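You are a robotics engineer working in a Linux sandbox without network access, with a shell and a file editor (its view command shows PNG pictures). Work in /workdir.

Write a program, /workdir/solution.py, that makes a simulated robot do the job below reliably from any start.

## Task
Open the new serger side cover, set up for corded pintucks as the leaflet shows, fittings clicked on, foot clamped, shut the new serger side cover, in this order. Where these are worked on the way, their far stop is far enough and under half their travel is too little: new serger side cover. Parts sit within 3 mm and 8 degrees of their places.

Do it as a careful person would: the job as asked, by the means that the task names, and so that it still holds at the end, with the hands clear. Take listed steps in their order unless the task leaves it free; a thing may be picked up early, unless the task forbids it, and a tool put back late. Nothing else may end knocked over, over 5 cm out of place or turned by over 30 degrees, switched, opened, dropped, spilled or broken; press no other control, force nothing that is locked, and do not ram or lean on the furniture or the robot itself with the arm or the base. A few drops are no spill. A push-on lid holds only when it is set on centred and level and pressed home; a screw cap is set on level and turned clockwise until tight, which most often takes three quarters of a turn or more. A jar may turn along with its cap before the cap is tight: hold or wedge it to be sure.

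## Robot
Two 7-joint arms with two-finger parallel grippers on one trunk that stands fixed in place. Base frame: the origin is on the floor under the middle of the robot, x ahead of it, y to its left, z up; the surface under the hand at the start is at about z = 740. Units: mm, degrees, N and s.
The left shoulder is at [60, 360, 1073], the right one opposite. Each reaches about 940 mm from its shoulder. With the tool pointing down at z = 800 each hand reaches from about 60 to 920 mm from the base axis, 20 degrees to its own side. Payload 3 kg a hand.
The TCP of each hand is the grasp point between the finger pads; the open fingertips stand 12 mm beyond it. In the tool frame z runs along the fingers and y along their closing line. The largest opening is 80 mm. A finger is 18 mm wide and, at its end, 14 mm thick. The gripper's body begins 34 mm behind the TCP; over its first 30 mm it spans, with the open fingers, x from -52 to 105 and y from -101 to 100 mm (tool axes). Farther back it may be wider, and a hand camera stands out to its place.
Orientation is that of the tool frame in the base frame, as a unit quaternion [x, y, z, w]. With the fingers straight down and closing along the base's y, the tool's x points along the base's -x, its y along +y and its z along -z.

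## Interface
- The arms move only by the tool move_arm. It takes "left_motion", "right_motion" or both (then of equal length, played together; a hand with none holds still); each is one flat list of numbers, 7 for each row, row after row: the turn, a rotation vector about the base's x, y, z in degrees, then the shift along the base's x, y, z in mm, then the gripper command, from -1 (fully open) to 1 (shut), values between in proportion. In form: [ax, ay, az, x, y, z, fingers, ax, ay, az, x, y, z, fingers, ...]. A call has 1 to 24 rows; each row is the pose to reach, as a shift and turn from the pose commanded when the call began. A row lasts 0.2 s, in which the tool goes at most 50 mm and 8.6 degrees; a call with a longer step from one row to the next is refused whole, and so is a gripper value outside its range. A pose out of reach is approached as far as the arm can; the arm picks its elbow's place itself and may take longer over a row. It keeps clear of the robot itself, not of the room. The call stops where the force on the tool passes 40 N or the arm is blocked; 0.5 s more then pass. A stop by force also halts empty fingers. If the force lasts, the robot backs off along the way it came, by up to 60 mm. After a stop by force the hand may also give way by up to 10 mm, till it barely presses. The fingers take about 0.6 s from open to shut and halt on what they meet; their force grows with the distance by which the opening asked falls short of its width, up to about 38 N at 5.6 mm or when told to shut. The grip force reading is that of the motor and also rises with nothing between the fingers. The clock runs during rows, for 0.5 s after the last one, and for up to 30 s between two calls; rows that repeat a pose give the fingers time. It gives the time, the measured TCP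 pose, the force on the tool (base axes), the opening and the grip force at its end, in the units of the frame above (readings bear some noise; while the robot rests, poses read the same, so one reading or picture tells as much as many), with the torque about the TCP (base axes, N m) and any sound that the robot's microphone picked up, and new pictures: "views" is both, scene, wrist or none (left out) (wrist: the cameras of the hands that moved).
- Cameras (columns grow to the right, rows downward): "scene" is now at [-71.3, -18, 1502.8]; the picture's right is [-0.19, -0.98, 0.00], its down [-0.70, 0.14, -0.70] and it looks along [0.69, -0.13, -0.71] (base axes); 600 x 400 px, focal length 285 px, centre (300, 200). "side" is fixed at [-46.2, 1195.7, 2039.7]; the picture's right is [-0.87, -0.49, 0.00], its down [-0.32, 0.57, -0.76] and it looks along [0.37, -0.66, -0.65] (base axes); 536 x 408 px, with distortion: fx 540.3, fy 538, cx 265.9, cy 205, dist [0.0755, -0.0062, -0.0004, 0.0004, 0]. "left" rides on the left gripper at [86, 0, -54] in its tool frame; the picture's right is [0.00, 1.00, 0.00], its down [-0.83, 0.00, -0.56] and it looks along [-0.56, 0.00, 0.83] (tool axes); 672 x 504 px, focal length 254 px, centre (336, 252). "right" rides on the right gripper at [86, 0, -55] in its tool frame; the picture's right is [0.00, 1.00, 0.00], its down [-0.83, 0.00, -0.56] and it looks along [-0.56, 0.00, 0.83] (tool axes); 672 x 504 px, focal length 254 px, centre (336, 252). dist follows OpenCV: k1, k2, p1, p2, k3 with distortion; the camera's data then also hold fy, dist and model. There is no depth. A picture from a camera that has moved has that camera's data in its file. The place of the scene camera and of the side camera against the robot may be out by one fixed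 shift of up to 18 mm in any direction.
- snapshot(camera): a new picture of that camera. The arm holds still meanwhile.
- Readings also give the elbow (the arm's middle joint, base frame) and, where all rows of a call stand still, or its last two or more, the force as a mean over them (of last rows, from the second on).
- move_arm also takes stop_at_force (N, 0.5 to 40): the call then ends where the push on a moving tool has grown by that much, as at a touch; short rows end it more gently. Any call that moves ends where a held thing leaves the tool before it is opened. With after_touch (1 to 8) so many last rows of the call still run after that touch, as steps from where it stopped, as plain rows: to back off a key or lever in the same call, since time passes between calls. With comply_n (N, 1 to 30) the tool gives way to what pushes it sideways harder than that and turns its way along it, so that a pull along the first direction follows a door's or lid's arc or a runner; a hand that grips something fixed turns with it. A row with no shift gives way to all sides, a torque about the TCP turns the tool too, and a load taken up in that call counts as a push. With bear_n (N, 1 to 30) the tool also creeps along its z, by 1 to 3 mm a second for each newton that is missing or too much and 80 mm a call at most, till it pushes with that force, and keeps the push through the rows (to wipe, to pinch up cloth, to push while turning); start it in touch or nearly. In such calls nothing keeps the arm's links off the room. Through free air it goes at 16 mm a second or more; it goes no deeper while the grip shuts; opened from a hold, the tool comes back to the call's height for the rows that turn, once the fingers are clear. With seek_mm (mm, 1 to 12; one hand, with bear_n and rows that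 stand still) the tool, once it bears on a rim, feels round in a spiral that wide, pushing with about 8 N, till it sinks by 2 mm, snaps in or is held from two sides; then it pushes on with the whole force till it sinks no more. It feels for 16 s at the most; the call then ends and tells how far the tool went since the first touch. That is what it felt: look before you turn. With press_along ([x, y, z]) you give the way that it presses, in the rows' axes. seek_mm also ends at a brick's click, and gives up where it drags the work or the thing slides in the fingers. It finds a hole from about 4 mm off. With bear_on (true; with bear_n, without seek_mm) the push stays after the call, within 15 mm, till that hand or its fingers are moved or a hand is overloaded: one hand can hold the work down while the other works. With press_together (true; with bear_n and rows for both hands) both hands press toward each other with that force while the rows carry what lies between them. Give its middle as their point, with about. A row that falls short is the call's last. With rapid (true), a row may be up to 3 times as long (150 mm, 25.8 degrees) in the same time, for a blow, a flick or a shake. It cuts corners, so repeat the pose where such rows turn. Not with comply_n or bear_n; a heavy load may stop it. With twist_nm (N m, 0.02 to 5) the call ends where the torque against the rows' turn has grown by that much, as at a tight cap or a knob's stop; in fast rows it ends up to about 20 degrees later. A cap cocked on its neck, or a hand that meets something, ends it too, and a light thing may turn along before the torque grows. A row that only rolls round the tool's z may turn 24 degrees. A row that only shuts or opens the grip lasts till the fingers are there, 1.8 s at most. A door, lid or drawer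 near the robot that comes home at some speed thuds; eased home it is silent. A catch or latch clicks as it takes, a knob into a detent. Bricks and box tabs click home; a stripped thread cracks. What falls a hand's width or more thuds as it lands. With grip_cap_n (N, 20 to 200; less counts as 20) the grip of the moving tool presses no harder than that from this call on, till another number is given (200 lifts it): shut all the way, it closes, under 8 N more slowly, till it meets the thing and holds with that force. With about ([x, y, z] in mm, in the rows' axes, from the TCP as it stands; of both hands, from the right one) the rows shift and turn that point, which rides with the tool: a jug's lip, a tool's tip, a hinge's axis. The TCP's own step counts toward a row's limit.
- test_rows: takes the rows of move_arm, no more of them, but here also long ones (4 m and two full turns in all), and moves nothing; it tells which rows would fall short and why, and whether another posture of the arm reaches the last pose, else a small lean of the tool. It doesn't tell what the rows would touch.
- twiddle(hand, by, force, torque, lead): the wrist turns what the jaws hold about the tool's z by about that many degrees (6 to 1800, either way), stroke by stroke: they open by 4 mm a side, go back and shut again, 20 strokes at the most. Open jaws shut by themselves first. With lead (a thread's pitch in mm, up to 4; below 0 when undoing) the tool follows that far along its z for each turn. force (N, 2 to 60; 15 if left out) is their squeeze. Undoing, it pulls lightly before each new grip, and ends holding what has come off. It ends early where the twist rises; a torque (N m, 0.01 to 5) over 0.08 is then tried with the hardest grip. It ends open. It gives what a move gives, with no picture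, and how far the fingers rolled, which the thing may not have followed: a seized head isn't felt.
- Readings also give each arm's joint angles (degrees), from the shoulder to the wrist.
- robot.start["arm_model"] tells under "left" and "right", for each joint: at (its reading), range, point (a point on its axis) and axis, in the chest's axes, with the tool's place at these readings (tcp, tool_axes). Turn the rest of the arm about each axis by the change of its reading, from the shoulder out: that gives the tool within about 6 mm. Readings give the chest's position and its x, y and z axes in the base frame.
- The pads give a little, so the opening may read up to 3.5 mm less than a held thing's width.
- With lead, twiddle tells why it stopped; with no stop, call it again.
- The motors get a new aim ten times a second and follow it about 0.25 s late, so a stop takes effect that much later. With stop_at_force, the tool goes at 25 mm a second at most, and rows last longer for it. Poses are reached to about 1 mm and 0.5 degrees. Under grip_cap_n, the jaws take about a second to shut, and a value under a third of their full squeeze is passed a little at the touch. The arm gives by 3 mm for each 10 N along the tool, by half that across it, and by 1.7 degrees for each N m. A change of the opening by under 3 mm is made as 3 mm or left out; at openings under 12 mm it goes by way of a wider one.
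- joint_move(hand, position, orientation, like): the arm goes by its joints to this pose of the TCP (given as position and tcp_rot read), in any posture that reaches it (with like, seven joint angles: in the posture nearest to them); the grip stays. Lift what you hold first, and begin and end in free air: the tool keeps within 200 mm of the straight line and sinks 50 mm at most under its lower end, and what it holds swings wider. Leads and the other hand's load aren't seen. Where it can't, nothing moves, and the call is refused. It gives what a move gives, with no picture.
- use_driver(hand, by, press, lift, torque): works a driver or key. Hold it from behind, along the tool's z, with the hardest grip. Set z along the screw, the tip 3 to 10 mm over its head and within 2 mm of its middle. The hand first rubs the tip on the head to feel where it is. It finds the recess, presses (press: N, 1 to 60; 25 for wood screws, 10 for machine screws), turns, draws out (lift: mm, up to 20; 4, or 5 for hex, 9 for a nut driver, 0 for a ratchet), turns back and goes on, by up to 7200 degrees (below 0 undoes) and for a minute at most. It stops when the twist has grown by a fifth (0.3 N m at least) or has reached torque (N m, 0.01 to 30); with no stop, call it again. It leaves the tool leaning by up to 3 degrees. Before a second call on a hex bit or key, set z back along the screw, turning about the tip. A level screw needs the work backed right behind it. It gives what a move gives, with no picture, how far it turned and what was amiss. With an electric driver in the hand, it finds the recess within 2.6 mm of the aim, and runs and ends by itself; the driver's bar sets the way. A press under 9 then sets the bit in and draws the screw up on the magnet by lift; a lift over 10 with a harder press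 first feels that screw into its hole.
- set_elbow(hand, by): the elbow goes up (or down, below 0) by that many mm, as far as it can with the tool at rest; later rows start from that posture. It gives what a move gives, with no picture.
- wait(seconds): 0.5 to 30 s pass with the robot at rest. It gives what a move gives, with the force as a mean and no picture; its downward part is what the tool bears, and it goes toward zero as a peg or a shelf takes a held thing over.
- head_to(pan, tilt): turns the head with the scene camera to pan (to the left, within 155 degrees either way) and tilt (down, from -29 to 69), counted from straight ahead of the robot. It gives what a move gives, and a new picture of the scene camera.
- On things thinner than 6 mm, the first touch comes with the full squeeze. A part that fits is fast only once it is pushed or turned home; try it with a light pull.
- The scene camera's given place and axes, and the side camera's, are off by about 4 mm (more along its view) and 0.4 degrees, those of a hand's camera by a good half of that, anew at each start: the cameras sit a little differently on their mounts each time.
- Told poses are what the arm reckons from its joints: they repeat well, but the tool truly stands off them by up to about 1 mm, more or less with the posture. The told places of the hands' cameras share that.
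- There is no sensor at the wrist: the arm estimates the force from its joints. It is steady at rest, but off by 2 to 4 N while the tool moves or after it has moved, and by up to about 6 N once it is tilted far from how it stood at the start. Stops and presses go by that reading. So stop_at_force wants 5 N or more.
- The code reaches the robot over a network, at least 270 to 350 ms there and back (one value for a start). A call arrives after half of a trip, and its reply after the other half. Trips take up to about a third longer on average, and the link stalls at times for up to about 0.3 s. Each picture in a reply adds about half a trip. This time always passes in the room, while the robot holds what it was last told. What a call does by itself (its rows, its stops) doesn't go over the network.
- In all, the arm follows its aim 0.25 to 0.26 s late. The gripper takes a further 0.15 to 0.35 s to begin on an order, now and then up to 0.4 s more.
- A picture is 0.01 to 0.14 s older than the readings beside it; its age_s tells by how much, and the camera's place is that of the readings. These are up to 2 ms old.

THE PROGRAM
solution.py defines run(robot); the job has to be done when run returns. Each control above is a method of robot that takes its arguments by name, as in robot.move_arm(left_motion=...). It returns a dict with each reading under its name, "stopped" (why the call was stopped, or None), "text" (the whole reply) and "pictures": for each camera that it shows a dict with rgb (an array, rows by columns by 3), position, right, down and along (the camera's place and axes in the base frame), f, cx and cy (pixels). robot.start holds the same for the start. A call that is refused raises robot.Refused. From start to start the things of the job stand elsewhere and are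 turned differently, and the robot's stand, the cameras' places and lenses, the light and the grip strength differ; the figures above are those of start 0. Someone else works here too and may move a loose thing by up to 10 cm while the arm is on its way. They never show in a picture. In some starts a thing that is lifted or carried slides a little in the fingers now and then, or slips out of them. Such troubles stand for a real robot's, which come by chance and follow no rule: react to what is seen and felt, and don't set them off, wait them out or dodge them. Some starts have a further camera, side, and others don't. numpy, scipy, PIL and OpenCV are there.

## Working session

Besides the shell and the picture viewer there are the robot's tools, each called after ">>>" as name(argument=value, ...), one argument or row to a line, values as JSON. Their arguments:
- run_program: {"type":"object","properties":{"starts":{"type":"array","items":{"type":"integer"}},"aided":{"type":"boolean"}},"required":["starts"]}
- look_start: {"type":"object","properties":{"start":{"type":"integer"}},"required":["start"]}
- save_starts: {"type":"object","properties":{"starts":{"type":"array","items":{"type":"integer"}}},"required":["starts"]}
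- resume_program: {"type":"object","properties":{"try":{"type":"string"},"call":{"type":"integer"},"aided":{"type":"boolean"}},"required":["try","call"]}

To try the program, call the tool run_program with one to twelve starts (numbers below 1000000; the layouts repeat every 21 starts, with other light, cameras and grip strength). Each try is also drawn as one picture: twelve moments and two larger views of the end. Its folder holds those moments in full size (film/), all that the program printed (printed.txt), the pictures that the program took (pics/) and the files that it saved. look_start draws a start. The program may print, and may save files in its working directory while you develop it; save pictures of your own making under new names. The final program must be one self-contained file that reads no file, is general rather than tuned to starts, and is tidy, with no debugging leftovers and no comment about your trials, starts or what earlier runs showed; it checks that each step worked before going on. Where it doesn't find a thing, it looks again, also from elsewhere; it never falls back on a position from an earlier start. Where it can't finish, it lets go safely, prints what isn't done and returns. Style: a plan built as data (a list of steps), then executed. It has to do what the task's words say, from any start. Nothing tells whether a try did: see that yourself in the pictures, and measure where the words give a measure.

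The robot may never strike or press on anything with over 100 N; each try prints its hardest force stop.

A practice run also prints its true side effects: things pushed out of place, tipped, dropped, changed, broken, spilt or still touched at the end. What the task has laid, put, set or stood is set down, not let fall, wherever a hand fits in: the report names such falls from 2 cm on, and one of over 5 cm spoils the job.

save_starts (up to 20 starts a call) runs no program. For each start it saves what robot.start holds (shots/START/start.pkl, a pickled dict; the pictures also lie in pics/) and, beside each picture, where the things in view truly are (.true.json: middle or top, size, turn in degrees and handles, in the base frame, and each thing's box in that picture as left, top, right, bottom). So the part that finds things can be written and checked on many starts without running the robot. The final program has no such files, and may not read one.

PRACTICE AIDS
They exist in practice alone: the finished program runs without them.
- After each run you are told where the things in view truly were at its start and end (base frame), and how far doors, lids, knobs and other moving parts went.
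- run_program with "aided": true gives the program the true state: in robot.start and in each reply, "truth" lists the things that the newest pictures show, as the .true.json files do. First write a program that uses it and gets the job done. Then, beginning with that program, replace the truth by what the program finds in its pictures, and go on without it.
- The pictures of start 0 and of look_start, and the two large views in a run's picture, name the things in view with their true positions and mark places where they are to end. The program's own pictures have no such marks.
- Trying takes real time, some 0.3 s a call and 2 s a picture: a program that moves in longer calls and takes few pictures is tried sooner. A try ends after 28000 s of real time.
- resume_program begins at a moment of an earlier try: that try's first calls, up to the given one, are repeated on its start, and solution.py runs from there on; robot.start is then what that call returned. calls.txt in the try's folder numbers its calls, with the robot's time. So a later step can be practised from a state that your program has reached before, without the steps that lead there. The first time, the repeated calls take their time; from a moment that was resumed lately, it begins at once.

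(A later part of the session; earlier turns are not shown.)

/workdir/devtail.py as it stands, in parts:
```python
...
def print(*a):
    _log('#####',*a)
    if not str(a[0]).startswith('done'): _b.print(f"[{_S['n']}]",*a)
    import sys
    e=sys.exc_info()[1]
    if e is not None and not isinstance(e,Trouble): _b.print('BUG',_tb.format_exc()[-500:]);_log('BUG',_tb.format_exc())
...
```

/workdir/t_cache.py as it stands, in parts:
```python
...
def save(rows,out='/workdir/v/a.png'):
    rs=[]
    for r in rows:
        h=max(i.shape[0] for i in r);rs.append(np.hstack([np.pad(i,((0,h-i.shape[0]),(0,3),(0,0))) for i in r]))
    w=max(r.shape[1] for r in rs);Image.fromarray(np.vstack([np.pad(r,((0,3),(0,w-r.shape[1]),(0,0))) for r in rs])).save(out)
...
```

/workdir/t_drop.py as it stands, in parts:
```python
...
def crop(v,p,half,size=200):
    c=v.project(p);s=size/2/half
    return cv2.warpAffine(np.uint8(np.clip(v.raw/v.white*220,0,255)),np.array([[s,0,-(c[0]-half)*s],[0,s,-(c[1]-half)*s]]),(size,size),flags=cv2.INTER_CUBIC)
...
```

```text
truly, at the start (base frame, mm): new serger side cover middle [579.0, 131.0, 809.0], turned to -0.0 degrees (shut 0.0, open 55.0); corded tuck foot middle [728.0, 442.0, 764.0], turned -117.0 degrees; cone holder middle [664.0, -247.0, 762.0], turned -81.0 degrees; serger cone middle [773.0, -318.0, 796.0], turned -92.0 degrees; cone holder middle [758.0, -230.0, 762.0], turned -108.0 degrees; serger cone middle [783.0, -460.0, 796.0], turned -92.0 degrees; cone holder middle [643.0, -440.0, 762.0], turned -65.0 degrees; serger cone middle [662.0, -155.0, 796.0], turned -109.0 degrees; cord reel middle [583.0, -250.0, 758.0], turned -100.0 degrees; pintuck guide middle [708.0, 395.0, 763.0], turned -117.0 degrees; reel cap middle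 [696.0, -326.0, 746.0], turned -85.0 degrees; thread bar middle [949.0, -327.0, 840.0], turned -159.0 degrees; new serger hem selector middle [671.0, -82.0, 964.0], slid to -0.0 (shut 0.0, open 14.0); new serger stitch length dial middle [722.0, -133.0, 962.0], turned to 90.0 degrees (shut 0.0, open 180.0); new serger presser foot lever middle [591.0, 198.0, 912.0], turned to 0.0 degrees (shut 0.0, open 50.0); new serger speed slider middle [626.0, 50.0, 959.0], slid to 0.0 (shut 0.0, open 20.0)
truly, at the end (base frame, mm): new serger side cover middle [579.0, 131.0, 809.0], turned to 0.0 degrees (shut 0.0, open 55.0); corded tuck foot middle [614.0, 94.0, 859.0], turned -68.0 degrees; cone holder middle [871.0, -94.0, 971.0], turned -141.0 degrees; serger cone middle [826.0, 47.0, 1009.0], turned -64.0 degrees; cone holder middle [825.0, 47.0, 971.0], turned -147.0 degrees; serger cone middle [850.0, -20.0, 1009.0], turned 120.0 degrees; cone holder middle [850.0, -20.0, 971.0], turned -130.0 degrees; serger cone middle [871.0, -93.0, 1009.0], turned -69.0 degrees; cord reel middle [785.0, -130.0, 967.0], turned 120.0 degrees; pintuck guide middle [570.0, 82.0, 856.0], turned -71.0 degrees; reel cap middle [785.0, -130.0, 991.0], turned -54.0 degrees; thread bar middle [786.0, -22.0, 1198.0], turned -70.0 degrees; new serger presser foot lever middle [596.0, 200.0, 900.0], turned to 50.0 degrees (shut 0.0, open 50.0)
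truly, parts that move: new serger side cover turns from 0 (shut) to 55 (open) degrees: -0 at the start, -0 to 55 on the way, 0 at the end; new serger hem selector slides from 0 (shut) to 14 (open) mm: -0 at the start, -0 to -0 on the way, -0 at the end; new serger stitch length dial turns from 0 (shut) to 180 (open) degrees: 90 at the start, 90 to 90 on the way, 90 at the end; new serger presser foot lever turns from 0 (shut) to 50 (open) degrees: 0 at the start, 0 to 50 on the way, 50 at the end; new serger speed slider slides from 0 (shut) to 20 (open) mm: 0 at the start, 0 to 0 on the way, 0 at the end; new serger needle bar slides from 0 (shut) to 14 (open) mm: -0 at the start, -0 to -0 on the way, -0 at the end; new serger presser bar slides from 0 (shut) to 7 (open) mm: 0 at the start, 0 to 6.5 on the way, 6.5 at the end; new serger looper cover turns from 0 (shut) to 80 (open) degrees: 0 at the start, 0 to 0 on the way, 0 at the end
done: look the table over
done: lay the foot ready on the needle plate
done: lay the guide ready on the bed
done: open the side cover
done: slide the foot under the presser bar
done: clamp the foot with the lever
done: try the foot with a light pull
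done: click the guide into its pocket
done: put a cone holder on the middle pin
done: put a cone holder on the left pin
done: put a cone holder on the right pin
trouble: put the yellow cone on the middle pin: what was gripped has slipped out of the fingers
done: put the yellow cone on the middle pin
done: put the orange cone on the left pin
done: put the blue cone on the right pin
done: put the cord reel on the front pin
done: click the cap on over the reel
done: stand the thread bar in the mast
done: turn the bar's long arm to the left
done: click the bar home
done: shut the side cover
done: take the hands clear

start 161: the program ran to its end; ended at 1108 s after 530 calls; force stops 0; side effects: none; picture: runs/060_start161/film.png
truly, at the start (base frame, mm): new serger side cover middle [479.0, 131.0, 809.0], turned to -0.0 degrees (shut 0.0, open 55.0); corded tuck foot middle [504.0, 335.0, 764.0], turned -58.0 degrees; cone holder middle [652.0, -220.0, 762.0], turned -115.0 degrees; serger cone middle [764.0, -317.0, 796.0], turned -73.0 degrees; cone holder middle [569.0, -318.0, 762.0], turned -97.0 degrees; serger cone middle [672.0, -326.0, 796.0], turned -91.0 degrees; cone holder middle [554.0, -395.0, 762.0], turned -93.0 degrees; serger cone middle [536.0, -124.0, 796.0], turned -79.0 degrees; cord reel middle [403.0, -207.0, 758.0], turned -93.0 degrees; pintuck guide middle [535.0, 294.0, 763.0], turned -58.0 degrees; reel cap middle [508.0, -225.0, 746.0], turned -89.0 degrees; thread bar middle [928.0, -217.0, 840.0], turned -177.0 degrees; new serger speed slider middle [526.0, 50.0, 959.0], slid to 0.0 (shut 0.0, open 20.0); new serger stitch length dial middle [622.0, -133.0, 962.0], turned to 90.0 degrees (shut 0.0, open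 180.0); new serger hem selector middle [571.0, -82.0, 964.0], slid to -0.0 (shut 0.0, open 14.0); new serger presser foot lever middle [491.0, 198.0, 912.0], turned to 0.0 degrees (shut 0.0, open 50.0)
truly, at the end (base frame, mm): new serger side cover middle [479.0, 131.0, 809.0], turned to 0.0 degrees (shut 0.0, open 55.0); corded tuck foot middle [514.0, 93.0, 859.0], turned -69.0 degrees; cone holder middle [771.0, -93.0, 971.0], turned -84.0 degrees; serger cone middle [725.0, 48.0, 1009.0], turned -68.0 degrees; cone holder middle [750.0, -20.0, 971.0], turned -157.0 degrees; serger cone middle [750.0, -18.0, 1009.0], turned 159.0 degrees; cone holder middle [725.0, 47.0, 971.0], turned 93.0 degrees; serger cone middle [772.0, -93.0, 1009.0], turned -59.0 degrees; cord reel middle [685.0, -129.0, 967.0], turned 102.0 degrees; pintuck guide middle [470.0, 82.0, 856.0], turned -70.0 degrees; reel cap middle [685.0, -130.0, 991.0], turned -57.0 degrees; thread bar middle [686.0, -22.0, 1198.0], turned -70.0 degrees; new serger presser foot lever middle [496.0, 200.0, 900.0], turned to 50.0 degrees (shut 0.0, open 50.0)
truly, parts that move: new serger side cover turns from 0 (shut) to 55 (open) degrees: -0 at the start, -0 to 55 on the way, 0 at the end; new serger speed slider slides from 0 (shut) to 20 (open) mm: 0 at the start, 0 to 0 on the way, 0 at the end; new serger stitch length dial turns from 0 (shut) to 180 (open) degrees: 90 at the start, 90 to 90 on the way, 90 at the end; new serger hem selector slides from 0 (shut) to 14 (open) mm: -0 at the start, -0 to -0 on the way, -0 at the end; new serger presser foot lever turns from 0 (shut) to 50 (open) degrees: 0 at the start, 0 to 50 on the way, 50 at the end; new serger presser bar slides from 0 (shut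) to 7 (open) mm: 0 at the start, 0 to 6.6 on the way, 6.5 at the end; new serger needle bar slides from 0 (shut) to 14 (open) mm: -0 at the start, -0 to -0 on the way, -0 at the end; new serger looper cover turns from 0 (shut) to 80 (open) degrees: 0 at the start, 0 to 0 on the way, 0 at the end
done: look the table over
done: lay the foot ready on the needle plate
done: lay the guide ready on the bed
done: open the side cover
done: slide the foot under the presser bar
done: clamp the foot with the lever
done: try the foot with a light pull
done: click the guide into its pocket
done: put a cone holder on the middle pin
done: put a cone holder on the left pin
done: put a cone holder on the right pin
done: put the yellow cone on the middle pin
done: put the orange cone on the left pin
done: put the blue cone on the right pin
done: put the cord reel on the front pin
done: click the cap on over the reel
done: stand the thread bar in the mast
done: turn the bar's long arm to the left
done: click the bar home
done: shut the side cover
done: take the hands clear

start 162: the program ran to its end; ended at 1170 s after 567 calls; force stops 1, the hardest at 42 N; side effects: none; picture: runs/060_start162/film.png
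truly, at the start (base frame, mm): new serger side cover middle [479.0, 131.0, 809.0], turned to -0.0 degrees (shut 0.0, open 55.0); corded tuck foot middle [618.0, 370.0, 764.0], turned -73.0 degrees; cone holder middle [598.0, -237.0, 762.0], turned -74.0 degrees; serger cone middle [766.0, -323.0, 796.0], turned -113.0 degrees; cone holder middle [515.0, -247.0, 762.0], turned -95.0 degrees; serger cone middle [676.0, -415.0, 796.0], turned -101.0 degrees; cone holder middle [581.0, -333.0, 762.0], turned -115.0 degrees; serger cone middle [735.0, -204.0, 796.0], turned -80.0 degrees; cord reel middle [575.0, -167.0, 758.0], turned -83.0 degrees; pintuck guide middle [636.0, 322.0, 763.0], turned -73.0 degrees; reel cap middle [500.0, -182.0, 746.0], turned -102.0 degrees; thread bar middle [968.0, -207.0, 840.0], turned 150.0 degrees; new serger hem selector middle [571.0, -82.0, 964.0], slid to -0.0 (shut 0.0, open 14.0); new serger stitch length dial middle [622.0, -133.0, 962.0], turned to 90.0 degrees (shut 0.0, open 180.0); new serger speed slider middle [526.0, 50.0, 959.0], slid to 0.0 (shut 0.0, open 20.0); new serger presser foot lever middle [491.0, 198.0, 912.0], turned to 0.0 degrees (shut 0.0, open 50.0)
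truly, at the end (base frame, mm): new serger side cover middle [479.0, 131.0, 809.0], turned to 0.0 degrees (shut 0.0, open 55.0); corded tuck foot middle [514.0, 93.0, 859.0], turned -69.0 degrees; cone holder middle [771.0, -94.0, 971.0], turned 5.0 degrees; serger cone middle [726.0, 47.0, 1009.0], turned -108.0 degrees; cone holder middle [750.0, -21.0, 971.0], turned -135.0 degrees; serger cone middle [750.0, -21.0, 1009.0], turned 144.0 degrees; cone holder middle [726.0, 47.0, 971.0], turned 60.0 degrees; serger cone middle [772.0, -95.0, 1009.0], turned -70.0 degrees; cord reel middle [686.0, -130.0, 967.0], turned -88.0 degrees; pintuck guide middle [470.0, 82.0, 856.0], turned -69.0 degrees; reel cap middle [685.0, -130.0, 991.0], turned -72.0 degrees; thread bar middle [686.0, -23.0, 1198.0], turned -69.0 degrees
truly, parts that move: new serger side cover turns from 0 (shut) to 55 (open) degrees: -0 at the start, -0 to 55 on the way, 0 at the end; new serger hem selector slides from 0 (shut) to 14 (open) mm: -0 at the start, -0 to -0 on the way, -0 at the end; new serger stitch length dial turns from 0 (shut) to 180 (open) degrees: 90 at the start, 90 to 90 on the way, 90 at the end; new serger speed slider slides from 0 (shut) to 20 (open) mm: 0 at the start, 0 to 0 on the way, 0 at the end; new serger presser foot lever turns from 0 (shut) to 50 (open) degrees: 0 at the start, 0 to 50 on the way, 50 at the end; new serger threading door turns from 0 (shut) to 85 (open) degrees: -0 at the start, -0 to -0 on the way, -0 at the end; new serger presser bar slides from 0 (shut) to 7 (open) mm: 0 at the start, 0 to 6.6 on the way, 6.5 at the end; new serger needle bar slides from 0 (shut) to 14 (open) mm: -0 at the start, -0 to -0 on the way, -0 at the end
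done: look the table over
done: lay the foot ready on the needle plate
done: lay the guide ready on the bed
done: open the side cover
done: slide the foot under the presser bar
done: clamp the foot with the lever
done: try the foot with a light pull
done: click the guide into its pocket
done: put a cone holder on the middle pin
done: put a cone holder on the left pin
done: put a cone holder on the right pin
trouble: put the yellow cone on the middle pin: what was gripped has slipped out of the fingers
done: put the yellow cone on the middle pin
done: put the orange cone on the left pin
done: put the blue cone on the right pin
done: put the cord reel on the front pin
done: click the cap on over the reel
done: stand the thread bar in the mast
done: turn the bar's long arm to the left
done: click the bar home
done: shut the side cover
done: take the hands clear

start 163: the program ran to its end; ended at 1019 s after 486 calls; force stops 0; side effects: none; picture: runs/060_start163/film.png
truly, at the start (base frame, mm): new serger side cover middle [429.0, 81.0, 809.0], turned to -0.0 degrees (shut 0.0, open 55.0); corded tuck foot middle [563.0, 285.0, 764.0], turned -112.0 degrees; cone holder middle [457.0, -294.0, 762.0], turned -116.0 degrees; serger cone middle [723.0, -334.0, 796.0], turned -114.0 degrees; cone holder middle [544.0, -376.0, 762.0], turned -85.0 degrees; serger cone middle [658.0, -426.0, 796.0], turned -72.0 degrees; cone holder middle [496.0, -467.0, 762.0], turned -83.0 degrees; serger cone middle [628.0, -276.0, 796.0], turned -74.0 degrees; cord reel middle [481.0, -178.0, 758.0], turned -111.0 degrees; pintuck guide middle [548.0, 236.0, 763.0], turned -112.0 degrees; reel cap middle [351.0, -335.0, 746.0], turned -88.0 degrees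; thread bar middle [913.0, -206.0, 840.0], turned -153.0 degrees; new serger stitch length dial middle [572.0, -183.0, 962.0], turned to 90.0 degrees (shut 0.0, open 180.0); new serger hem selector middle [521.0, -132.0, 964.0], slid to -0.0 (shut 0.0, open 14.0); new serger speed slider middle [476.0, 0.0, 959.0], slid to 0.0 (shut 0.0, open 20.0); new serger presser foot lever middle [441.0, 148.0, 912.0], turned to 0.0 degrees (shut 0.0, open 50.0)
truly, at the end (base frame, mm): new serger side cover middle [429.0, 81.0, 809.0], turned to 0.0 degrees (shut 0.0, open 55.0); corded tuck foot middle [464.0, 43.0, 859.0], turned -72.0 degrees; cone holder middle [700.0, -70.0, 971.0], turned 89.0 degrees; serger cone middle [674.0, -3.0, 1009.0], turned -99.0 degrees; cone holder middle [721.0, -143.0, 971.0], turned -10.0 degrees; serger cone middle [699.0, -71.0, 1009.0], turned -52.0 degrees; cone holder middle [675.0, -2.0, 971.0], turned 77.0 degrees; serger cone middle [720.0, -145.0, 1009.0], turned -39.0 degrees; cord reel middle [635.0, -179.0, 967.0], turned -76.0 degrees; pintuck guide middle [420.0, 32.0, 856.0], turned -70.0 degrees; reel cap middle [635.0, -180.0, 991.0], turned -18.0 degrees; thread bar middle [636.0, -72.0, 1198.0], turned -69.0 degrees; new serger presser foot lever middle [446.0, 150.0, 900.0], turned to 50.0 degrees (shut 0.0, open 50.0); new serger stitch length dial middle [572.0, -183.0, 962.0], turned to 90.0 degrees (shut 0.0, open 180.0); new serger hem selector middle [521.0, -132.0, 964.0], slid to -0.0 (shut 0.0, open 14.0)
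truly, parts that move: new serger side cover turns from 0 (shut) to 55 (open) degrees: -0 at the start, -0 to 55 on the way, 0 at the end; new serger stitch length dial turns from 0 (shut) to 180 (open) degrees: 90 at the start, 90 to 90 on the way, 90 at the end; new serger hem selector slides from 0 (shut) to 14 (open) mm: -0 at the start, -0 to -0 on the way, -0 at the end; new serger speed slider slides from 0 (shut) to 20 (open) mm: 0 at the start, 0 to 0 on the way, 0 at the end; new serger presser foot lever turns from 0 (shut) to 50 (open) degrees: 0 at the start, 0 to 50 on the way, 50 at the end; new serger threading door turns from 0 (shut) to 85 (open) degrees: -0 at the start, -0 to -0 on the way, -0 at the end; new serger presser bar slides from 0 (shut) to 7 (open) mm: 0 at the start, 0 to 6.6 on the way, 6.6 at the end; new serger needle bar slides from 0 (shut) to 14 (open) mm: -0 at the start, -0 to -0 on the way, -0 at the end
done: look the table over
done: lay the foot ready on the needle plate
done: lay the guide ready on the bed
done: open the side cover
done: slide the foot under the presser bar
done: clamp the foot with the lever
done: try the foot with a light pull
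done: click the guide into its pocket
done: put a cone holder on the middle pin
done: put a cone holder on the left pin
done: put a cone holder on the right pin
done: put the yellow cone on the middle pin
done: put the orange cone on the left pin
done: put the blue cone on the right pin
done: put the cord reel on the front pin
done: click the cap on over the reel
done: stand the thread bar in the mast
done: turn the bar's long arm to the left
done: click the bar home
done: shut the side cover
done: take the hands clear

start 164: the program ran to its end; ended at 1041 s after 497 calls; force stops 0; side effects: none; picture: runs/060_start164/film.png
truly, at the start (base frame, mm): new serger side cover middle [579.0, -69.0, 809.0], turned to -0.0 degrees (shut 0.0, open 55.0); corded tuck foot middle [701.0, 251.0, 764.0], turned -83.0 degrees; cone holder middle [613.0, -399.0, 762.0], turned -114.0 degrees; serger cone middle [779.0, -529.0, 796.0], turned -83.0 degrees; cone holder middle [679.0, -530.0, 762.0], turned -87.0 degrees; serger cone middle [783.0, -636.0, 796.0], turned -97.0 degrees; cone holder middle [611.0, -591.0, 762.0], turned -88.0 degrees; serger cone middle [773.0, -397.0, 796.0], turned -55.0 degrees; cord reel middle [498.0, -394.0, 758.0], turned -87.0 degrees; pintuck guide middle [711.0, 201.0, 763.0], turned -83.0 degrees; reel cap middle [700.0, -453.0, 746.0], turned -96.0 degrees; thread bar middle [974.0, -464.0, 840.0], turned 172.0 degrees; new serger hem selector middle [671.0, -281.0, 964.0], slid to -0.0 (shut 0.0, open 14.0); new serger speed slider middle [626.0, -150.0, 959.0], slid to 0.0 (shut 0.0, open 20.0); new serger stitch length dial middle [722.0, -333.0, 962.0], turned to 90.0 degrees (shut 0.0, open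 180.0); new serger threading door middle [674.0, -281.0, 850.0], turned to -0.0 degrees (shut 0.0, open 85.0)
truly, at the end (base frame, mm): new serger side cover middle [579.0, -69.0, 809.0], turned to 0.1 degrees (shut 0.0, open 55.0); corded tuck foot middle [613.0, -106.0, 859.0], turned -71.0 degrees; cone holder middle [850.0, -221.0, 971.0], turned 132.0 degrees; serger cone middle [826.0, -154.0, 1009.0], turned -163.0 degrees; cone holder middle [871.0, -294.0, 971.0], turned -72.0 degrees; serger cone middle [850.0, -221.0, 1009.0], turned -102.0 degrees; cone holder middle [826.0, -153.0, 971.0], turned 12.0 degrees; serger cone middle [871.0, -294.0, 1009.0], turned -45.0 degrees; cord reel middle [786.0, -331.0, 967.0], turned 143.0 degrees; pintuck guide middle [570.0, -118.0, 856.0], turned -69.0 degrees; reel cap middle [786.0, -330.0, 991.0], turned -66.0 degrees; thread bar middle [786.0, -222.0, 1198.0], turned -69.0 degrees; new serger hem selector middle [671.0, -281.0, 964.0], slid to -0.0 (shut 0.0, open 14.0); new serger stitch length dial middle [722.0, -333.0, 962.0], turned to 90.0 degrees (shut 0.0, open 180.0)
truly, parts that move: new serger side cover turns from 0 (shut) to 55 (open) degrees: -0 at the start, -0 to 55 on the way, 0.1 at the end; new serger hem selector slides from 0 (shut) to 14 (open) mm: -0 at the start, -0 to -0 on the way, -0 at the end; new serger speed slider slides from 0 (shut) to 20 (open) mm: 0 at the start, 0 to 0 on the way, 0 at the end; new serger stitch length dial turns from 0 (shut) to 180 (open) degrees: 90 at the start, 90 to 90 on the way, 90 at the end; new serger threading door turns from 0 (shut) to 85 (open) degrees: -0 at the start, -0 to -0 on the way, -0 at the end; new serger presser foot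 lever turns from 0 (shut) to 50 (open) degrees: 0 at the start, 0 to 50 on the way, 50 at the end; new serger needle bar slides from 0 (shut) to 14 (open) mm: -0 at the start, -0 to -0 on the way, -0 at the end; new serger differential feed lever turns from -15 (shut) to 38 (open) degrees: -0 at the start, -0 to -0 on the way, -0 at the end
done: look the table over
done: lay the foot ready on the needle plate
done: lay the guide ready on the bed
done: open the side cover
done: slide the foot under the presser bar
done: clamp the foot with the lever
done: try the foot with a light pull
done: click the guide into its pocket
done: put a cone holder on the middle pin
done: put a cone holder on the left pin
done: put a cone holder on the right pin
done: put the yellow cone on the middle pin
done: put the orange cone on the left pin
done: put the blue cone on the right pin
done: put the cord reel on the front pin
done: click the cap on over the reel
done: stand the thread bar in the mast
done: turn the bar's long arm to the left
done: click the bar home
done: shut the side cover
done: take the hands clear

start 165: the program ran to its end; ended at 1151 s after 543 calls; force stops 0; side effects: none; picture: runs/060_start165/film.png
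truly, at the start (base frame, mm): new serger side cover middle [479.0, 131.0, 809.0], turned to -0.0 degrees (shut 0.0, open 55.0); corded tuck foot middle [523.0, 464.0, 764.0], turned -96.0 degrees; cone holder middle [575.0, -253.0, 762.0], turned -87.0 degrees; serger cone middle [741.0, -335.0, 796.0], turned -108.0 degrees; cone holder middle [656.0, -217.0, 762.0], turned -125.0 degrees; serger cone middle [694.0, -417.0, 796.0], turned -92.0 degrees; cone holder middle [535.0, -429.0, 762.0], turned -65.0 degrees; serger cone middle [555.0, -127.0, 796.0], turned -121.0 degrees; cord reel middle [486.0, -204.0, 758.0], turned -84.0 degrees; pintuck guide middle [521.0, 412.0, 763.0], turned -96.0 degrees; reel cap middle [487.0, -273.0, 746.0], turned -83.0 degrees; thread bar middle [904.0, -250.0, 840.0], turned 180.0 degrees; new serger hem selector middle [571.0, -82.0, 964.0], slid to -0.0 (shut 0.0, open 14.0); new serger stitch length dial middle [622.0, -133.0, 962.0], turned to 90.0 degrees (shut 0.0, open 180.0); new serger presser foot lever middle [491.0, 198.0, 912.0], turned to 0.0 degrees (shut 0.0, open 50.0); new serger speed slider middle [526.0, 50.0, 959.0], slid to 0.0 (shut 0.0, open 20.0)
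truly, at the end (base frame, mm): new serger side cover middle [479.0, 131.0, 809.0], turned to 0.0 degrees (shut 0.0, open 55.0); corded tuck foot middle [514.0, 93.0, 859.0], turned -69.0 degrees; cone holder middle [750.0, -20.0, 971.0], turned 159.0 degrees; serger cone middle [726.0, 47.0, 1009.0], turned -103.0 degrees; cone holder middle [771.0, -93.0, 971.0], turned -54.0 degrees; serger cone middle [750.0, -19.0, 1009.0], turned -147.0 degrees; cone holder middle [726.0, 48.0, 971.0], turned 121.0 degrees; serger cone middle [772.0, -94.0, 1009.0], turned -75.0 degrees; cord reel middle [686.0, -130.0, 967.0], turned 72.0 degrees; pintuck guide middle [470.0, 82.0, 856.0], turned -70.0 degrees; reel cap middle [685.0, -130.0, 991.0], turned -52.0 degrees; thread bar middle [686.0, -22.0, 1198.0], turned -70.0 degrees
truly, parts that move: new serger side cover turns from 0 (shut) to 55 (open) degrees: -0 at the start, -0 to 55 on the way, 0 at the end; new serger hem selector slides from 0 (shut) to 14 (open) mm: -0 at the start, -0 to -0 on the way, -0 at the end; new serger stitch length dial turns from 0 (shut) to 180 (open) degrees: 90 at the start, 90 to 90 on the way, 90 at the end; new serger presser foot lever turns from 0 (shut) to 50 (open) degrees: 0 at the start, 0 to 50 on the way, 50 at the end; new serger speed slider slides from 0 (shut) to 20 (open) mm: 0 at the start, 0 to 0 on the way, 0 at the end; new serger presser bar slides from 0 (shut) to 7 (open) mm: 0 at the start, 0 to 6.5 on the way, 6.5 at the end; new serger needle bar slides from 0 (shut) to 14 (open) mm: -0 at the start, -0 to -0 on the way, -0 at the end; new serger feed dog slides from 0 (shut) to 5 (open) mm: 0 at the start, 0 to 0 on the way, 0 at the end
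done: look the table over
done: lay the foot ready on the needle plate
done: lay the guide ready on the bed
done: open the side cover
done: slide the foot under the presser bar
done: clamp the foot with the lever
done: try the foot with a light pull
done: click the guide into its pocket
done: put a cone holder on the middle pin
done: put a cone holder on the left pin
done: put a cone holder on the right pin
done: put the yellow cone on the middle pin
done: put the orange cone on the left pin
done: put the blue cone on the right pin
trouble: put the cord reel on the front pin: what was gripped has slipped out of the fingers
done: put the cord reel on the front pin
done: click the cap on over the reel
done: stand the thread bar in the mast
done: turn the bar's long arm to the left
done: click the bar home
done: shut the side cover
done: take the hands clear

start 166: the program ran to its end; ended at 1142 s after 512 calls; force stops 0; side effects: none; picture: runs/060_start166/film.png
truly, at the start (base frame, mm): new serger side cover middle [379.0, -69.0, 809.0], turned to -0.0 degrees (shut 0.0, open 55.0); corded tuck foot middle [429.0, 231.0, 764.0], turned -97.0 degrees; cone holder middle [553.0, -393.0, 762.0], turned -117.0 degrees; serger cone middle [646.0, -516.0, 796.0], turned -99.0 degrees; cone holder middle [403.0, -440.0, 762.0], turned -90.0 degrees; serger cone middle [618.0, -623.0, 796.0], turned -78.0 degrees; cone holder middle [479.0, -613.0, 762.0], turned -122.0 degrees; serger cone middle [559.0, -471.0, 796.0], turned -92.0 degrees; cord reel middle [467.0, -357.0, 758.0], turned -121.0 degrees; pintuck guide middle [426.0, 180.0, 763.0], turned -97.0 degrees; reel cap middle [402.0, -542.0, 746.0], turned -76.0 degrees;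 thread bar middle [751.0, -380.0, 840.0], turned -162.0 degrees; new serger stitch length dial middle [522.0, -333.0, 962.0], turned to 90.0 degrees (shut 0.0, open 180.0); new serger hem selector middle [471.0, -282.0, 964.0], slid to -0.0 (shut 0.0, open 14.0); new serger speed slider middle [426.0, -150.0, 959.0], slid to 0.0 (shut 0.0, open 20.0); new serger presser foot lever middle [391.0, -2.0, 912.0], turned to 0.0 degrees (shut 0.0, open 50.0)
truly, at the end (base frame, mm): new serger side cover middle [379.0, -69.0, 809.0], turned to 0.0 degrees (shut 0.0, open 55.0); corded tuck foot middle [414.0, -107.0, 859.0], turned -68.0 degrees; cone holder middle [672.0, -294.0, 971.0], turned -67.0 degrees; serger cone middle [627.0, -153.0, 1009.0], turned -99.0 degrees; cone holder middle [626.0, -153.0, 971.0], turned 116.0 degrees; serger cone middle [652.0, -222.0, 1009.0], turned -48.0 degrees; cone holder middle [650.0, -221.0, 971.0], turned 84.0 degrees; serger cone middle [673.0, -295.0, 1009.0], turned -126.0 degrees; cord reel middle [586.0, -330.0, 967.0], turned -31.0 degrees; pintuck guide middle [370.0, -118.0, 856.0], turned -70.0 degrees; reel cap middle [586.0, -330.0, 991.0], turned -47.0 degrees; thread bar middle [586.0, -222.0, 1198.0], turned -70.0 degrees; new serger stitch length dial middle [522.0, -333.0, 962.0], turned to 90.0 degrees (shut 0.0, open 180.0); new serger hem selector middle [471.0, -282.0, 964.0], slid to -0.0 (shut 0.0, open 14.0); new serger speed slider middle [426.0, -150.0, 959.0], slid to 0.0 (shut 0.0, open 20.0); new serger threading door middle [474.0, -281.0, 850.0], turned to -0.0 degrees (shut 0.0, open 85.0)
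truly, parts that move: new serger side cover turns from 0 (shut) to 55 (open) degrees: -0 at the start, -0 to 55 on the way, 0 at the end; new serger stitch length dial turns from 0 (shut) to 180 (open) degrees: 90 at the start, 90 to 90 on the way, 90 at the end; new serger hem selector slides from 0 (shut) to 14 (open) mm: -0 at the start, -0 to -0 on the way, -0 at the end; new serger speed slider slides from 0 (shut) to 20 (open) mm: 0 at the start, 0 to 0 on the way, 0 at the end; new serger presser foot lever turns from 0 (shut) to 50 (open) degrees: 0 at the start, 0 to 50 on the way, 50 at the end; new serger threading door turns from 0 (shut) to 85 (open) degrees: -0 at the start, -0 to -0 on the way, -0 at the end; new serger needle bar slides from 0 (shut) to 14 (open) mm: -0 at the start, -0 to -0 on the way, -0 at the end; new serger power switch turns from -12 (shut) to 12 (open) degrees: -12 at the start, -12 to -12 on the way, -12 at the end
done: look the table over
done: lay the foot ready on the needle plate
done: lay the guide ready on the bed
done: open the side cover
done: slide the foot under the presser bar
done: clamp the foot with the lever
done: try the foot with a light pull
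done: click the guide into its pocket
done: put a cone holder on the middle pin
done: put a cone holder on the left pin
done: put a cone holder on the right pin
done: put the yellow cone on the middle pin
done: put the orange cone on the left pin
done: put the blue cone on the right pin
done: put the cord reel on the front pin
done: click the cap on over the reel
done: stand the thread bar in the mast
done: turn the bar's long arm to the left
done: click the bar home
done: shut the side cover
done: take the hands clear

start 167: the program ran to its end; ended at 1049 s after 500 calls; force stops 0; side effects: none; picture: runs/060_start167/film.png
truly, at the start (base frame, mm): new serger side cover middle [479.0, 31.0, 809.0], turned to -0.0 degrees (shut 0.0, open 55.0); corded tuck foot middle [523.0, 235.0, 764.0], turned -106.0 degrees; cone holder middle [528.0, -231.0, 762.0], turned -95.0 degrees; serger cone middle [680.0, -429.0, 796.0], turned -82.0 degrees; cone holder middle [549.0, -336.0, 762.0], turned -90.0 degrees; serger cone middle [780.0, -459.0, 796.0], turned -82.0 degrees; cone holder middle [673.0, -526.0, 762.0], turned -52.0 degrees; serger cone middle [668.0, -342.0, 796.0], turned -113.0 degrees; cord reel middle [617.0, -251.0, 758.0], turned -74.0 degrees; pintuck guide middle [513.0, 185.0, 763.0], turned -106.0 degrees; reel cap middle [477.0, -313.0, 746.0], turned -105.0 degrees; thread bar middle [978.0, -323.0, 840.0], turned 177.0 degrees; new serger stitch length dial middle [622.0, -233.0, 962.0], turned to 90.0 degrees (shut 0.0, open 180.0); new serger speed slider middle [526.0, -50.0, 959.0], slid to 0.0 (shut 0.0, open 20.0); new serger hem selector middle [571.0, -182.0, 964.0], slid to -0.0 (shut 0.0, open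 14.0); new serger presser foot lever middle [491.0, 98.0, 912.0], turned to 0.0 degrees (shut 0.0, open 50.0)
truly, at the end (base frame, mm): new serger side cover middle [479.0, 31.0, 809.0], turned to 0.0 degrees (shut 0.0, open 55.0); corded tuck foot middle [514.0, -7.0, 859.0], turned -70.0 degrees; cone holder middle [771.0, -194.0, 971.0], turned -25.0 degrees; serger cone middle [724.0, -53.0, 1009.0], turned -82.0 degrees; cone holder middle [750.0, -120.0, 971.0], turned 115.0 degrees; serger cone middle [750.0, -121.0, 1009.0], turned -57.0 degrees; cone holder middle [725.0, -52.0, 971.0], turned 154.0 degrees; serger cone middle [771.0, -194.0, 1009.0], turned -73.0 degrees; cord reel middle [685.0, -230.0, 967.0], turned -80.0 degrees; pintuck guide middle [470.0, -18.0, 856.0], turned -70.0 degrees; reel cap middle [685.0, -230.0, 991.0], turned -76.0 degrees; thread bar middle [686.0, -122.0, 1198.0], turned -70.0 degrees; new serger stitch length dial middle [622.0, -233.0, 962.0], turned to 90.0 degrees (shut 0.0, open 180.0); new serger hem selector middle [571.0, -182.0, 964.0], slid to -0.0 (shut 0.0, open 14.0)
truly, parts that move: new serger side cover turns from 0 (shut) to 55 (open) degrees: -0 at the start, -0 to 55 on the way, 0 at the end; new serger stitch length dial turns from 0 (shut) to 180 (open) degrees: 90 at the start, 90 to 90 on the way, 90 at the end; new serger speed slider slides from 0 (shut) to 20 (open) mm: 0 at the start, 0 to 0 on the way, 0 at the end; new serger hem selector slides from 0 (shut) to 14 (open) mm: -0 at the start, -0 to -0 on the way, -0 at the end; new serger presser foot lever turns from 0 (shut) to 50 (open) degrees: 0 at the start, 0 to 50 on the way, 50 at the end; new serger needle bar slides from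 0 (shut) to 14 (open) mm: -0 at the start, -0 to -0 on the way, -0 at the end; new serger presser bar slides from 0 (shut) to 7 (open) mm: 0 at the start, 0 to 6.5 on the way, 6.5 at the end; new serger threading door turns from 0 (shut) to 85 (open) degrees: -0 at the start, -0 to -0 on the way, -0 at the end
done: look the table over
done: lay the foot ready on the needle plate
done: lay the guide ready on the bed
done: open the side cover
done: slide the foot under the presser bar
done: clamp the foot with the lever
done: try the foot with a light pull
done: click the guide into its pocket
done: put a cone holder on the middle pin
done: put a cone holder on the left pin
done: put a cone holder on the right pin
done: put the yellow cone on the middle pin
done: put the orange cone on the left pin
done: put the blue cone on the right pin
done: put the cord reel on the front pin
done: click the cap on over the reel
done: stand the thread bar in the mast
done: turn the bar's long arm to the left
done: click the bar home
done: shut the side cover
done: take the hands clear

start 168: the program ran to its end; ended at 1131 s after 519 calls; force stops 0; side effects: none; picture: runs/060_start168/film.png
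truly, at the start (base frame, mm): new serger side cover middle [479.0, 31.0, 809.0], turned to -0.0 degrees (shut 0.0, open 55.0); corded tuck foot middle [593.0, 250.0, 764.0], turned -81.0 degrees; cone holder middle [605.0, -250.0, 762.0], turned -110.0 degrees; serger cone middle [761.0, -443.0, 796.0], turned -95.0 degrees; cone holder middle [587.0, -406.0, 762.0], turned -95.0 degrees; serger cone middle [675.0, -543.0, 796.0], turned -88.0 degrees; cone holder middle [547.0, -521.0, 762.0], turned -95.0 degrees; serger cone middle [663.0, -399.0, 796.0], turned -106.0 degrees; cord reel middle [394.0, -301.0, 758.0], turned -106.0 degrees; pintuck guide middle [605.0, 201.0, 763.0], turned -81.0 degrees; reel cap middle [513.0, -310.0, 746.0], turned -103.0 degrees; thread bar middle [830.0, -279.0, 840.0], turned -177.0 degrees; new serger stitch length dial middle [622.0, -233.0, 962.0], turned to 90.0 degrees (shut 0.0, open 180.0); new serger hem selector middle [571.0, -182.0, 964.0], slid to -0.0 (shut 0.0, open 14.0); new serger speed slider middle [526.0, -50.0, 959.0], slid to 0.0 (shut 0.0, open 20.0); new serger presser foot lever middle [491.0, 98.0, 912.0], turned to 0.0 degrees (shut 0.0, open 50.0)
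truly, at the end (base frame, mm): new serger side cover middle [479.0, 31.0, 809.0], turned to 0.0 degrees (shut 0.0, open 55.0); corded tuck foot middle [514.0, -6.0, 859.0], turned -68.0 degrees; cone holder middle [772.0, -194.0, 971.0], turned -80.0 degrees; serger cone middle [725.0, -53.0, 1009.0], turned -84.0 degrees; cone holder middle [725.0, -52.0, 971.0], turned 110.0 degrees; serger cone middle [750.0, -121.0, 1009.0], turned -68.0 degrees; cone holder middle [750.0, -120.0, 971.0], turned 110.0 degrees; serger cone middle [772.0, -194.0, 1009.0], turned -66.0 degrees; cord reel middle [686.0, -230.0, 967.0], turned 90.0 degrees; pintuck guide middle [470.0, -18.0, 856.0], turned -71.0 degrees; reel cap middle [686.0, -230.0, 991.0], turned -73.0 degrees; thread bar middle [687.0, -122.0, 1198.0], turned -71.0 degrees; new serger stitch length dial middle [622.0, -233.0, 962.0], turned to 90.0 degrees (shut 0.0, open 180.0); new serger hem selector middle [571.0, -182.0, 964.0], slid to -0.0 (shut 0.0, open 14.0)
truly, parts that move: new serger side cover turns from 0 (shut) to 55 (open) degrees: -0 at the start, -0 to 55 on the way, 0 at the end; new serger stitch length dial turns from 0 (shut) to 180 (open) degrees: 90 at the start, 90 to 90 on the way, 90 at the end; new serger hem selector slides from 0 (shut) to 14 (open) mm: -0 at the start, -0 to -0 on the way, -0 at the end; new serger speed slider slides from 0 (shut) to 20 (open) mm: 0 at the start, 0 to 0 on the way, 0 at the end; new serger presser foot lever turns from 0 (shut) to 50 (open) degrees: 0 at the start, 0 to 0 on the way, 0 at the end; new serger threading door turns from 0 (shut) to 85 (open) degrees: -0 at the start, -0 to -0 on the way, -0 at the end; new serger needle bar slides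 from 0 (shut) to 14 (open) mm: -0 at the start, -0 to -0 on the way, -0 at the end; new serger presser bar slides from 0 (shut) to 7 (open) mm: 0 at the start, 0 to 6.6 on the way, 6.5 at the end
done: look the table over
done: lay the foot ready on the needle plate
done: lay the guide ready on the bed
done: open the side cover
done: slide the foot under the presser bar
done: clamp the foot with the lever
done: try the foot with a light pull
done: click the guide into its pocket
done: put a cone holder on the middle pin
done: put a cone holder on the left pin
done: put a cone holder on the right pin
done: put the yellow cone on the middle pin
done: put the orange cone on the left pin
done: put the blue cone on the right pin
done: put the cord reel on the front pin
done: click the cap on over the reel
done: stand the thread bar in the mast
done: turn the bar's long arm to the left
done: click the bar home
done: shut the side cover
done: take the hands clear

start 169: the program ran to its end; ended at 1058 s after 503 calls; force stops 0; side effects: none; picture: runs/060_start169/film.png
truly, at the start (base frame, mm): new serger side cover middle [479.0, 31.0, 809.0], turned to -0.0 degrees (shut 0.0, open 55.0); corded tuck foot middle [540.0, 351.0, 764.0], turned -122.0 degrees; cone holder middle [505.0, -313.0, 762.0], turned -121.0 degrees; serger cone middle [785.0, -312.0, 796.0], turned -88.0 degrees; cone holder middle [658.0, -373.0, 762.0], turned -93.0 degrees; serger cone middle [746.0, -524.0, 796.0], turned -126.0 degrees; cone holder middle [514.0, -512.0, 762.0], turned -77.0 degrees; serger cone middle [545.0, -224.0, 796.0], turned -102.0 degrees; cord reel middle [395.0, -276.0, 758.0], turned -111.0 degrees; pintuck guide middle [517.0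, 305.0, 763.0], turned -122.0 degrees; reel cap middle [590.0, -345.0, 746.0], turned -56.0 degrees; thread bar middle [972.0, -294.0, 840.0], turned -154.0 degrees; new serger hem selector middle [571.0, -182.0, 964.0], slid to -0.0 (shut 0.0, open 14.0); new serger stitch length dial middle [622.0, -233.0, 962.0], turned to 90.0 degrees (shut 0.0, open 180.0); new serger presser foot lever middle [491.0, 98.0, 912.0], turned to 0.0 degrees (shut 0.0, open 50.0); new serger speed slider middle [526.0, -50.0, 959.0], slid to 0.0 (shut 0.0, open 20.0)
truly, at the end (base frame, mm): new serger side cover middle [479.0, 31.0, 809.0], turned to -0.0 degrees (shut 0.0, open 55.0); corded tuck foot middle [514.0, -7.0, 859.0], turned -67.0 degrees; cone holder middle [771.0, -193.0, 971.0], turned -51.0 degrees; serger cone middle [725.0, -52.0, 1009.0], turned -158.0 degrees; cone holder middle [750.0, -120.0, 971.0], turned 112.0 degrees; serger cone middle [749.0, -121.0, 1009.0], turned -106.0 degrees; cone holder middle [725.0, -52.0, 971.0], turned 118.0 degrees; serger cone middle [771.0, -192.0, 1009.0], turned -77.0 degrees; cord reel middle [686.0, -229.0, 967.0], turned 59.0 degrees; pintuck guide middle [470.0, -18.0, 856.0], turned -69.0 degrees; reel cap middle [685.0, -230.0, 991.0], turned -25.0 degrees; thread bar middle [686.0, -123.0, 1198.0], turned -69.0 degrees; new serger stitch length dial middle [622.0, -233.0, 962.0], turned to 90.0 degrees (shut 0.0, open 180.0); new serger hem selector middle [571.0, -182.0, 964.0], slid to -0.0 (shut 0.0, open 14.0)
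truly, parts that move: new serger side cover turns from 0 (shut) to 55 (open) degrees: -0 at the start, -0 to 55 on the way, -0 at the end; new serger hem selector slides from 0 (shut) to 14 (open) mm: -0 at the start, -0 to -0 on the way, -0 at the end; new serger stitch length dial turns from 0 (shut) to 180 (open) degrees: 90 at the start, 90 to 90 on the way, 90 at the end; new serger presser foot lever turns from 0 (shut) to 50 (open) degrees: 0 at the start, 0 to 50 on the way, 50 at the end; new serger speed slider slides from 0 (shut) to 20 (open) mm: 0 at the start, 0 to 0 on the way, 0 at the end; new serger threading door turns from 0 (shut) to 85 (open) degrees: -0 at the start, -0 to -0 on the way, -0 at the end; new serger needle bar slides from 0 (shut) to 14 (open) mm: -0 at the start, -0 to -0 on the way, -0 at the end; new serger presser bar slides from 0 (shut) to 7 (open) mm: 0 at the start, 0 to 6.5 on the way, 6.5 at the end
done: look the table over
done: lay the foot ready on the needle plate
done: lay the guide ready on the bed
done: open the side cover
done: slide the foot under the presser bar
done: clamp the foot with the lever
done: try the foot with a light pull
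done: click the guide into its pocket
done: put a cone holder on the middle pin
trouble: put a cone holder on the left pin: the right hand finds no way
done: put a cone holder on the left pin
done: put a cone holder on the right pin
done: put the yellow cone on the middle pin
done: put the orange cone on the left pin
done: put the blue cone on the right pin
trouble: put the cord reel on the front pin: something is in the way to the reel
done: put the cord reel on the front pin
done: click the cap on over the reel
done: stand the thread bar in the mast
done: turn the bar's long arm to the left
done: click the bar home
done: shut the side cover
done: take the hands clear
```

```bash
cd /workdir && cmp solution.py /tmp/solution_final_060.py; ls runs/060_start168/film runs/060_start167/film | tr '\n' ' '; python - <<'EOF'
from PIL import Image
import glob
o=Image.new('RGB',(1280,800))
for r,s in enumerate((168,167)):
    fs=sorted(glob.glob(f'runs/060_start{s}/film/*.png'))
    for k,f in enumerate((fs[0],fs[-1])):
        o.paste(Image.open(f),(k*640,r*400))
o.save('/workdir/v/a.png')
EOF
```

```text
runs/060_start167/film: 00_0s.png 01_41s.png 02_91s.png 03_132s.png 04_185s.png 05_261s.png 06_327s.png 07_454s.png 08_626s.png 09_824s.png 10_915s.png 11_1049s.png  runs/060_start168/film: 00_0s.png 01_36s.png 02_102s.png 03_133s.png 04_189s.png 05_268s.png 06_374s.png 07_514s.png 08_706s.png 09_834s.png 10_975s.png 11_1131s.png 
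```

View /workdir/v/a.png

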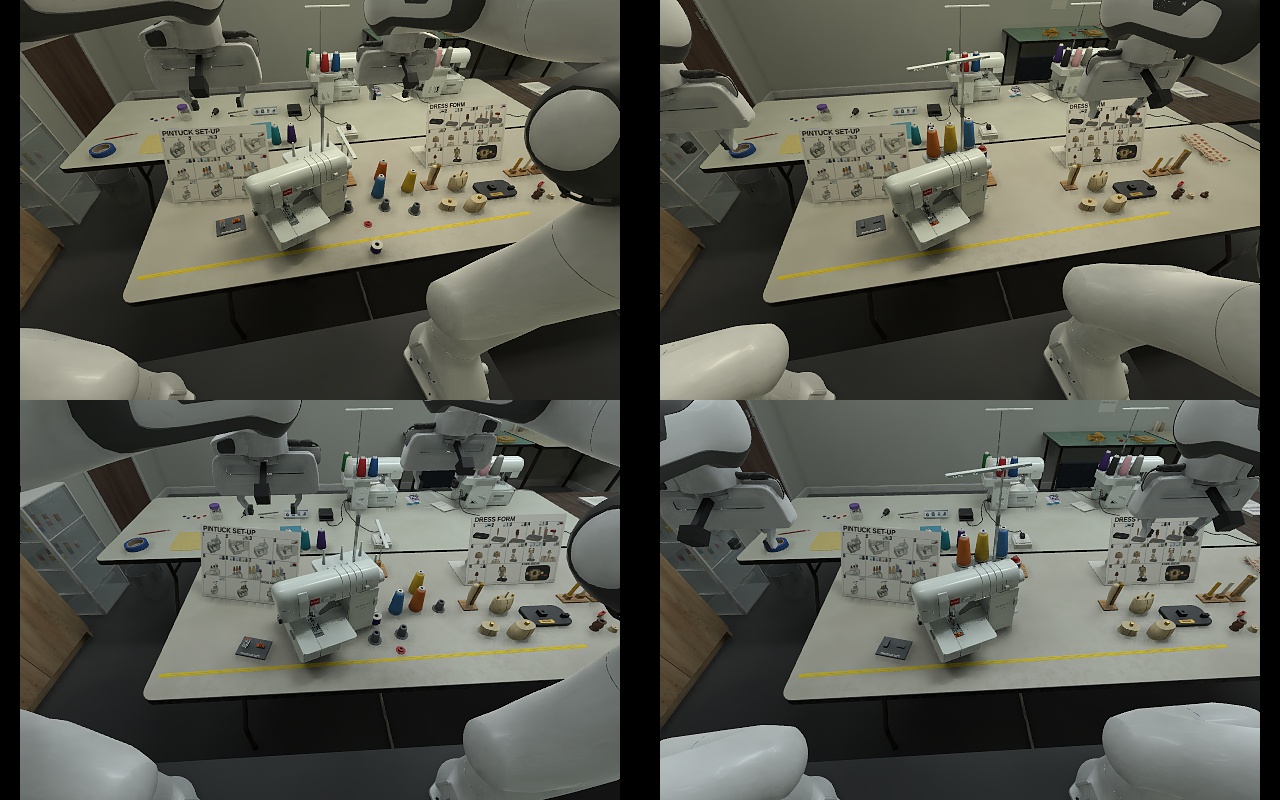

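```bash
cd /workdir && python - <<'EOF'
from PIL import Image
im=Image.open('/workdir/v/a.png')
o=Image.new('RGB',(1400,420))
for k,(x,y) in enumerate(((253,211),(893,211),(281,624),(921,624))):
    o.paste(im.crop((x-17,y-21,x+18,y+21)).resize((350,420),Image.BICUBIC),(k*350,0))
o.save('/workdir/v/b.png')
EOF
python - <<'EOF'
from PIL import Image
import glob
fs=sorted(glob.glob('/workdir/runs/060_start159/film/*.png'))
print([f.split('/')[-1] for f in fs])
o=Image.new('RGB',(1280,1200))
for k,f in enumerate(fs[6:12]):
    o.paste(Image.open(f),((k%2)*640,(k//2)*400))
o.save('/workdir/v/c.png')
EOF
```

```text
['00_0s.png', '01_40s.png', '02_104s.png', '03_131s.png', '04_190s.png', '05_271s.png', '06_374s.png', '07_512s.png', '08_706s.png', '09_826s.png', '10_964s.png', '11_1126s.png']
```

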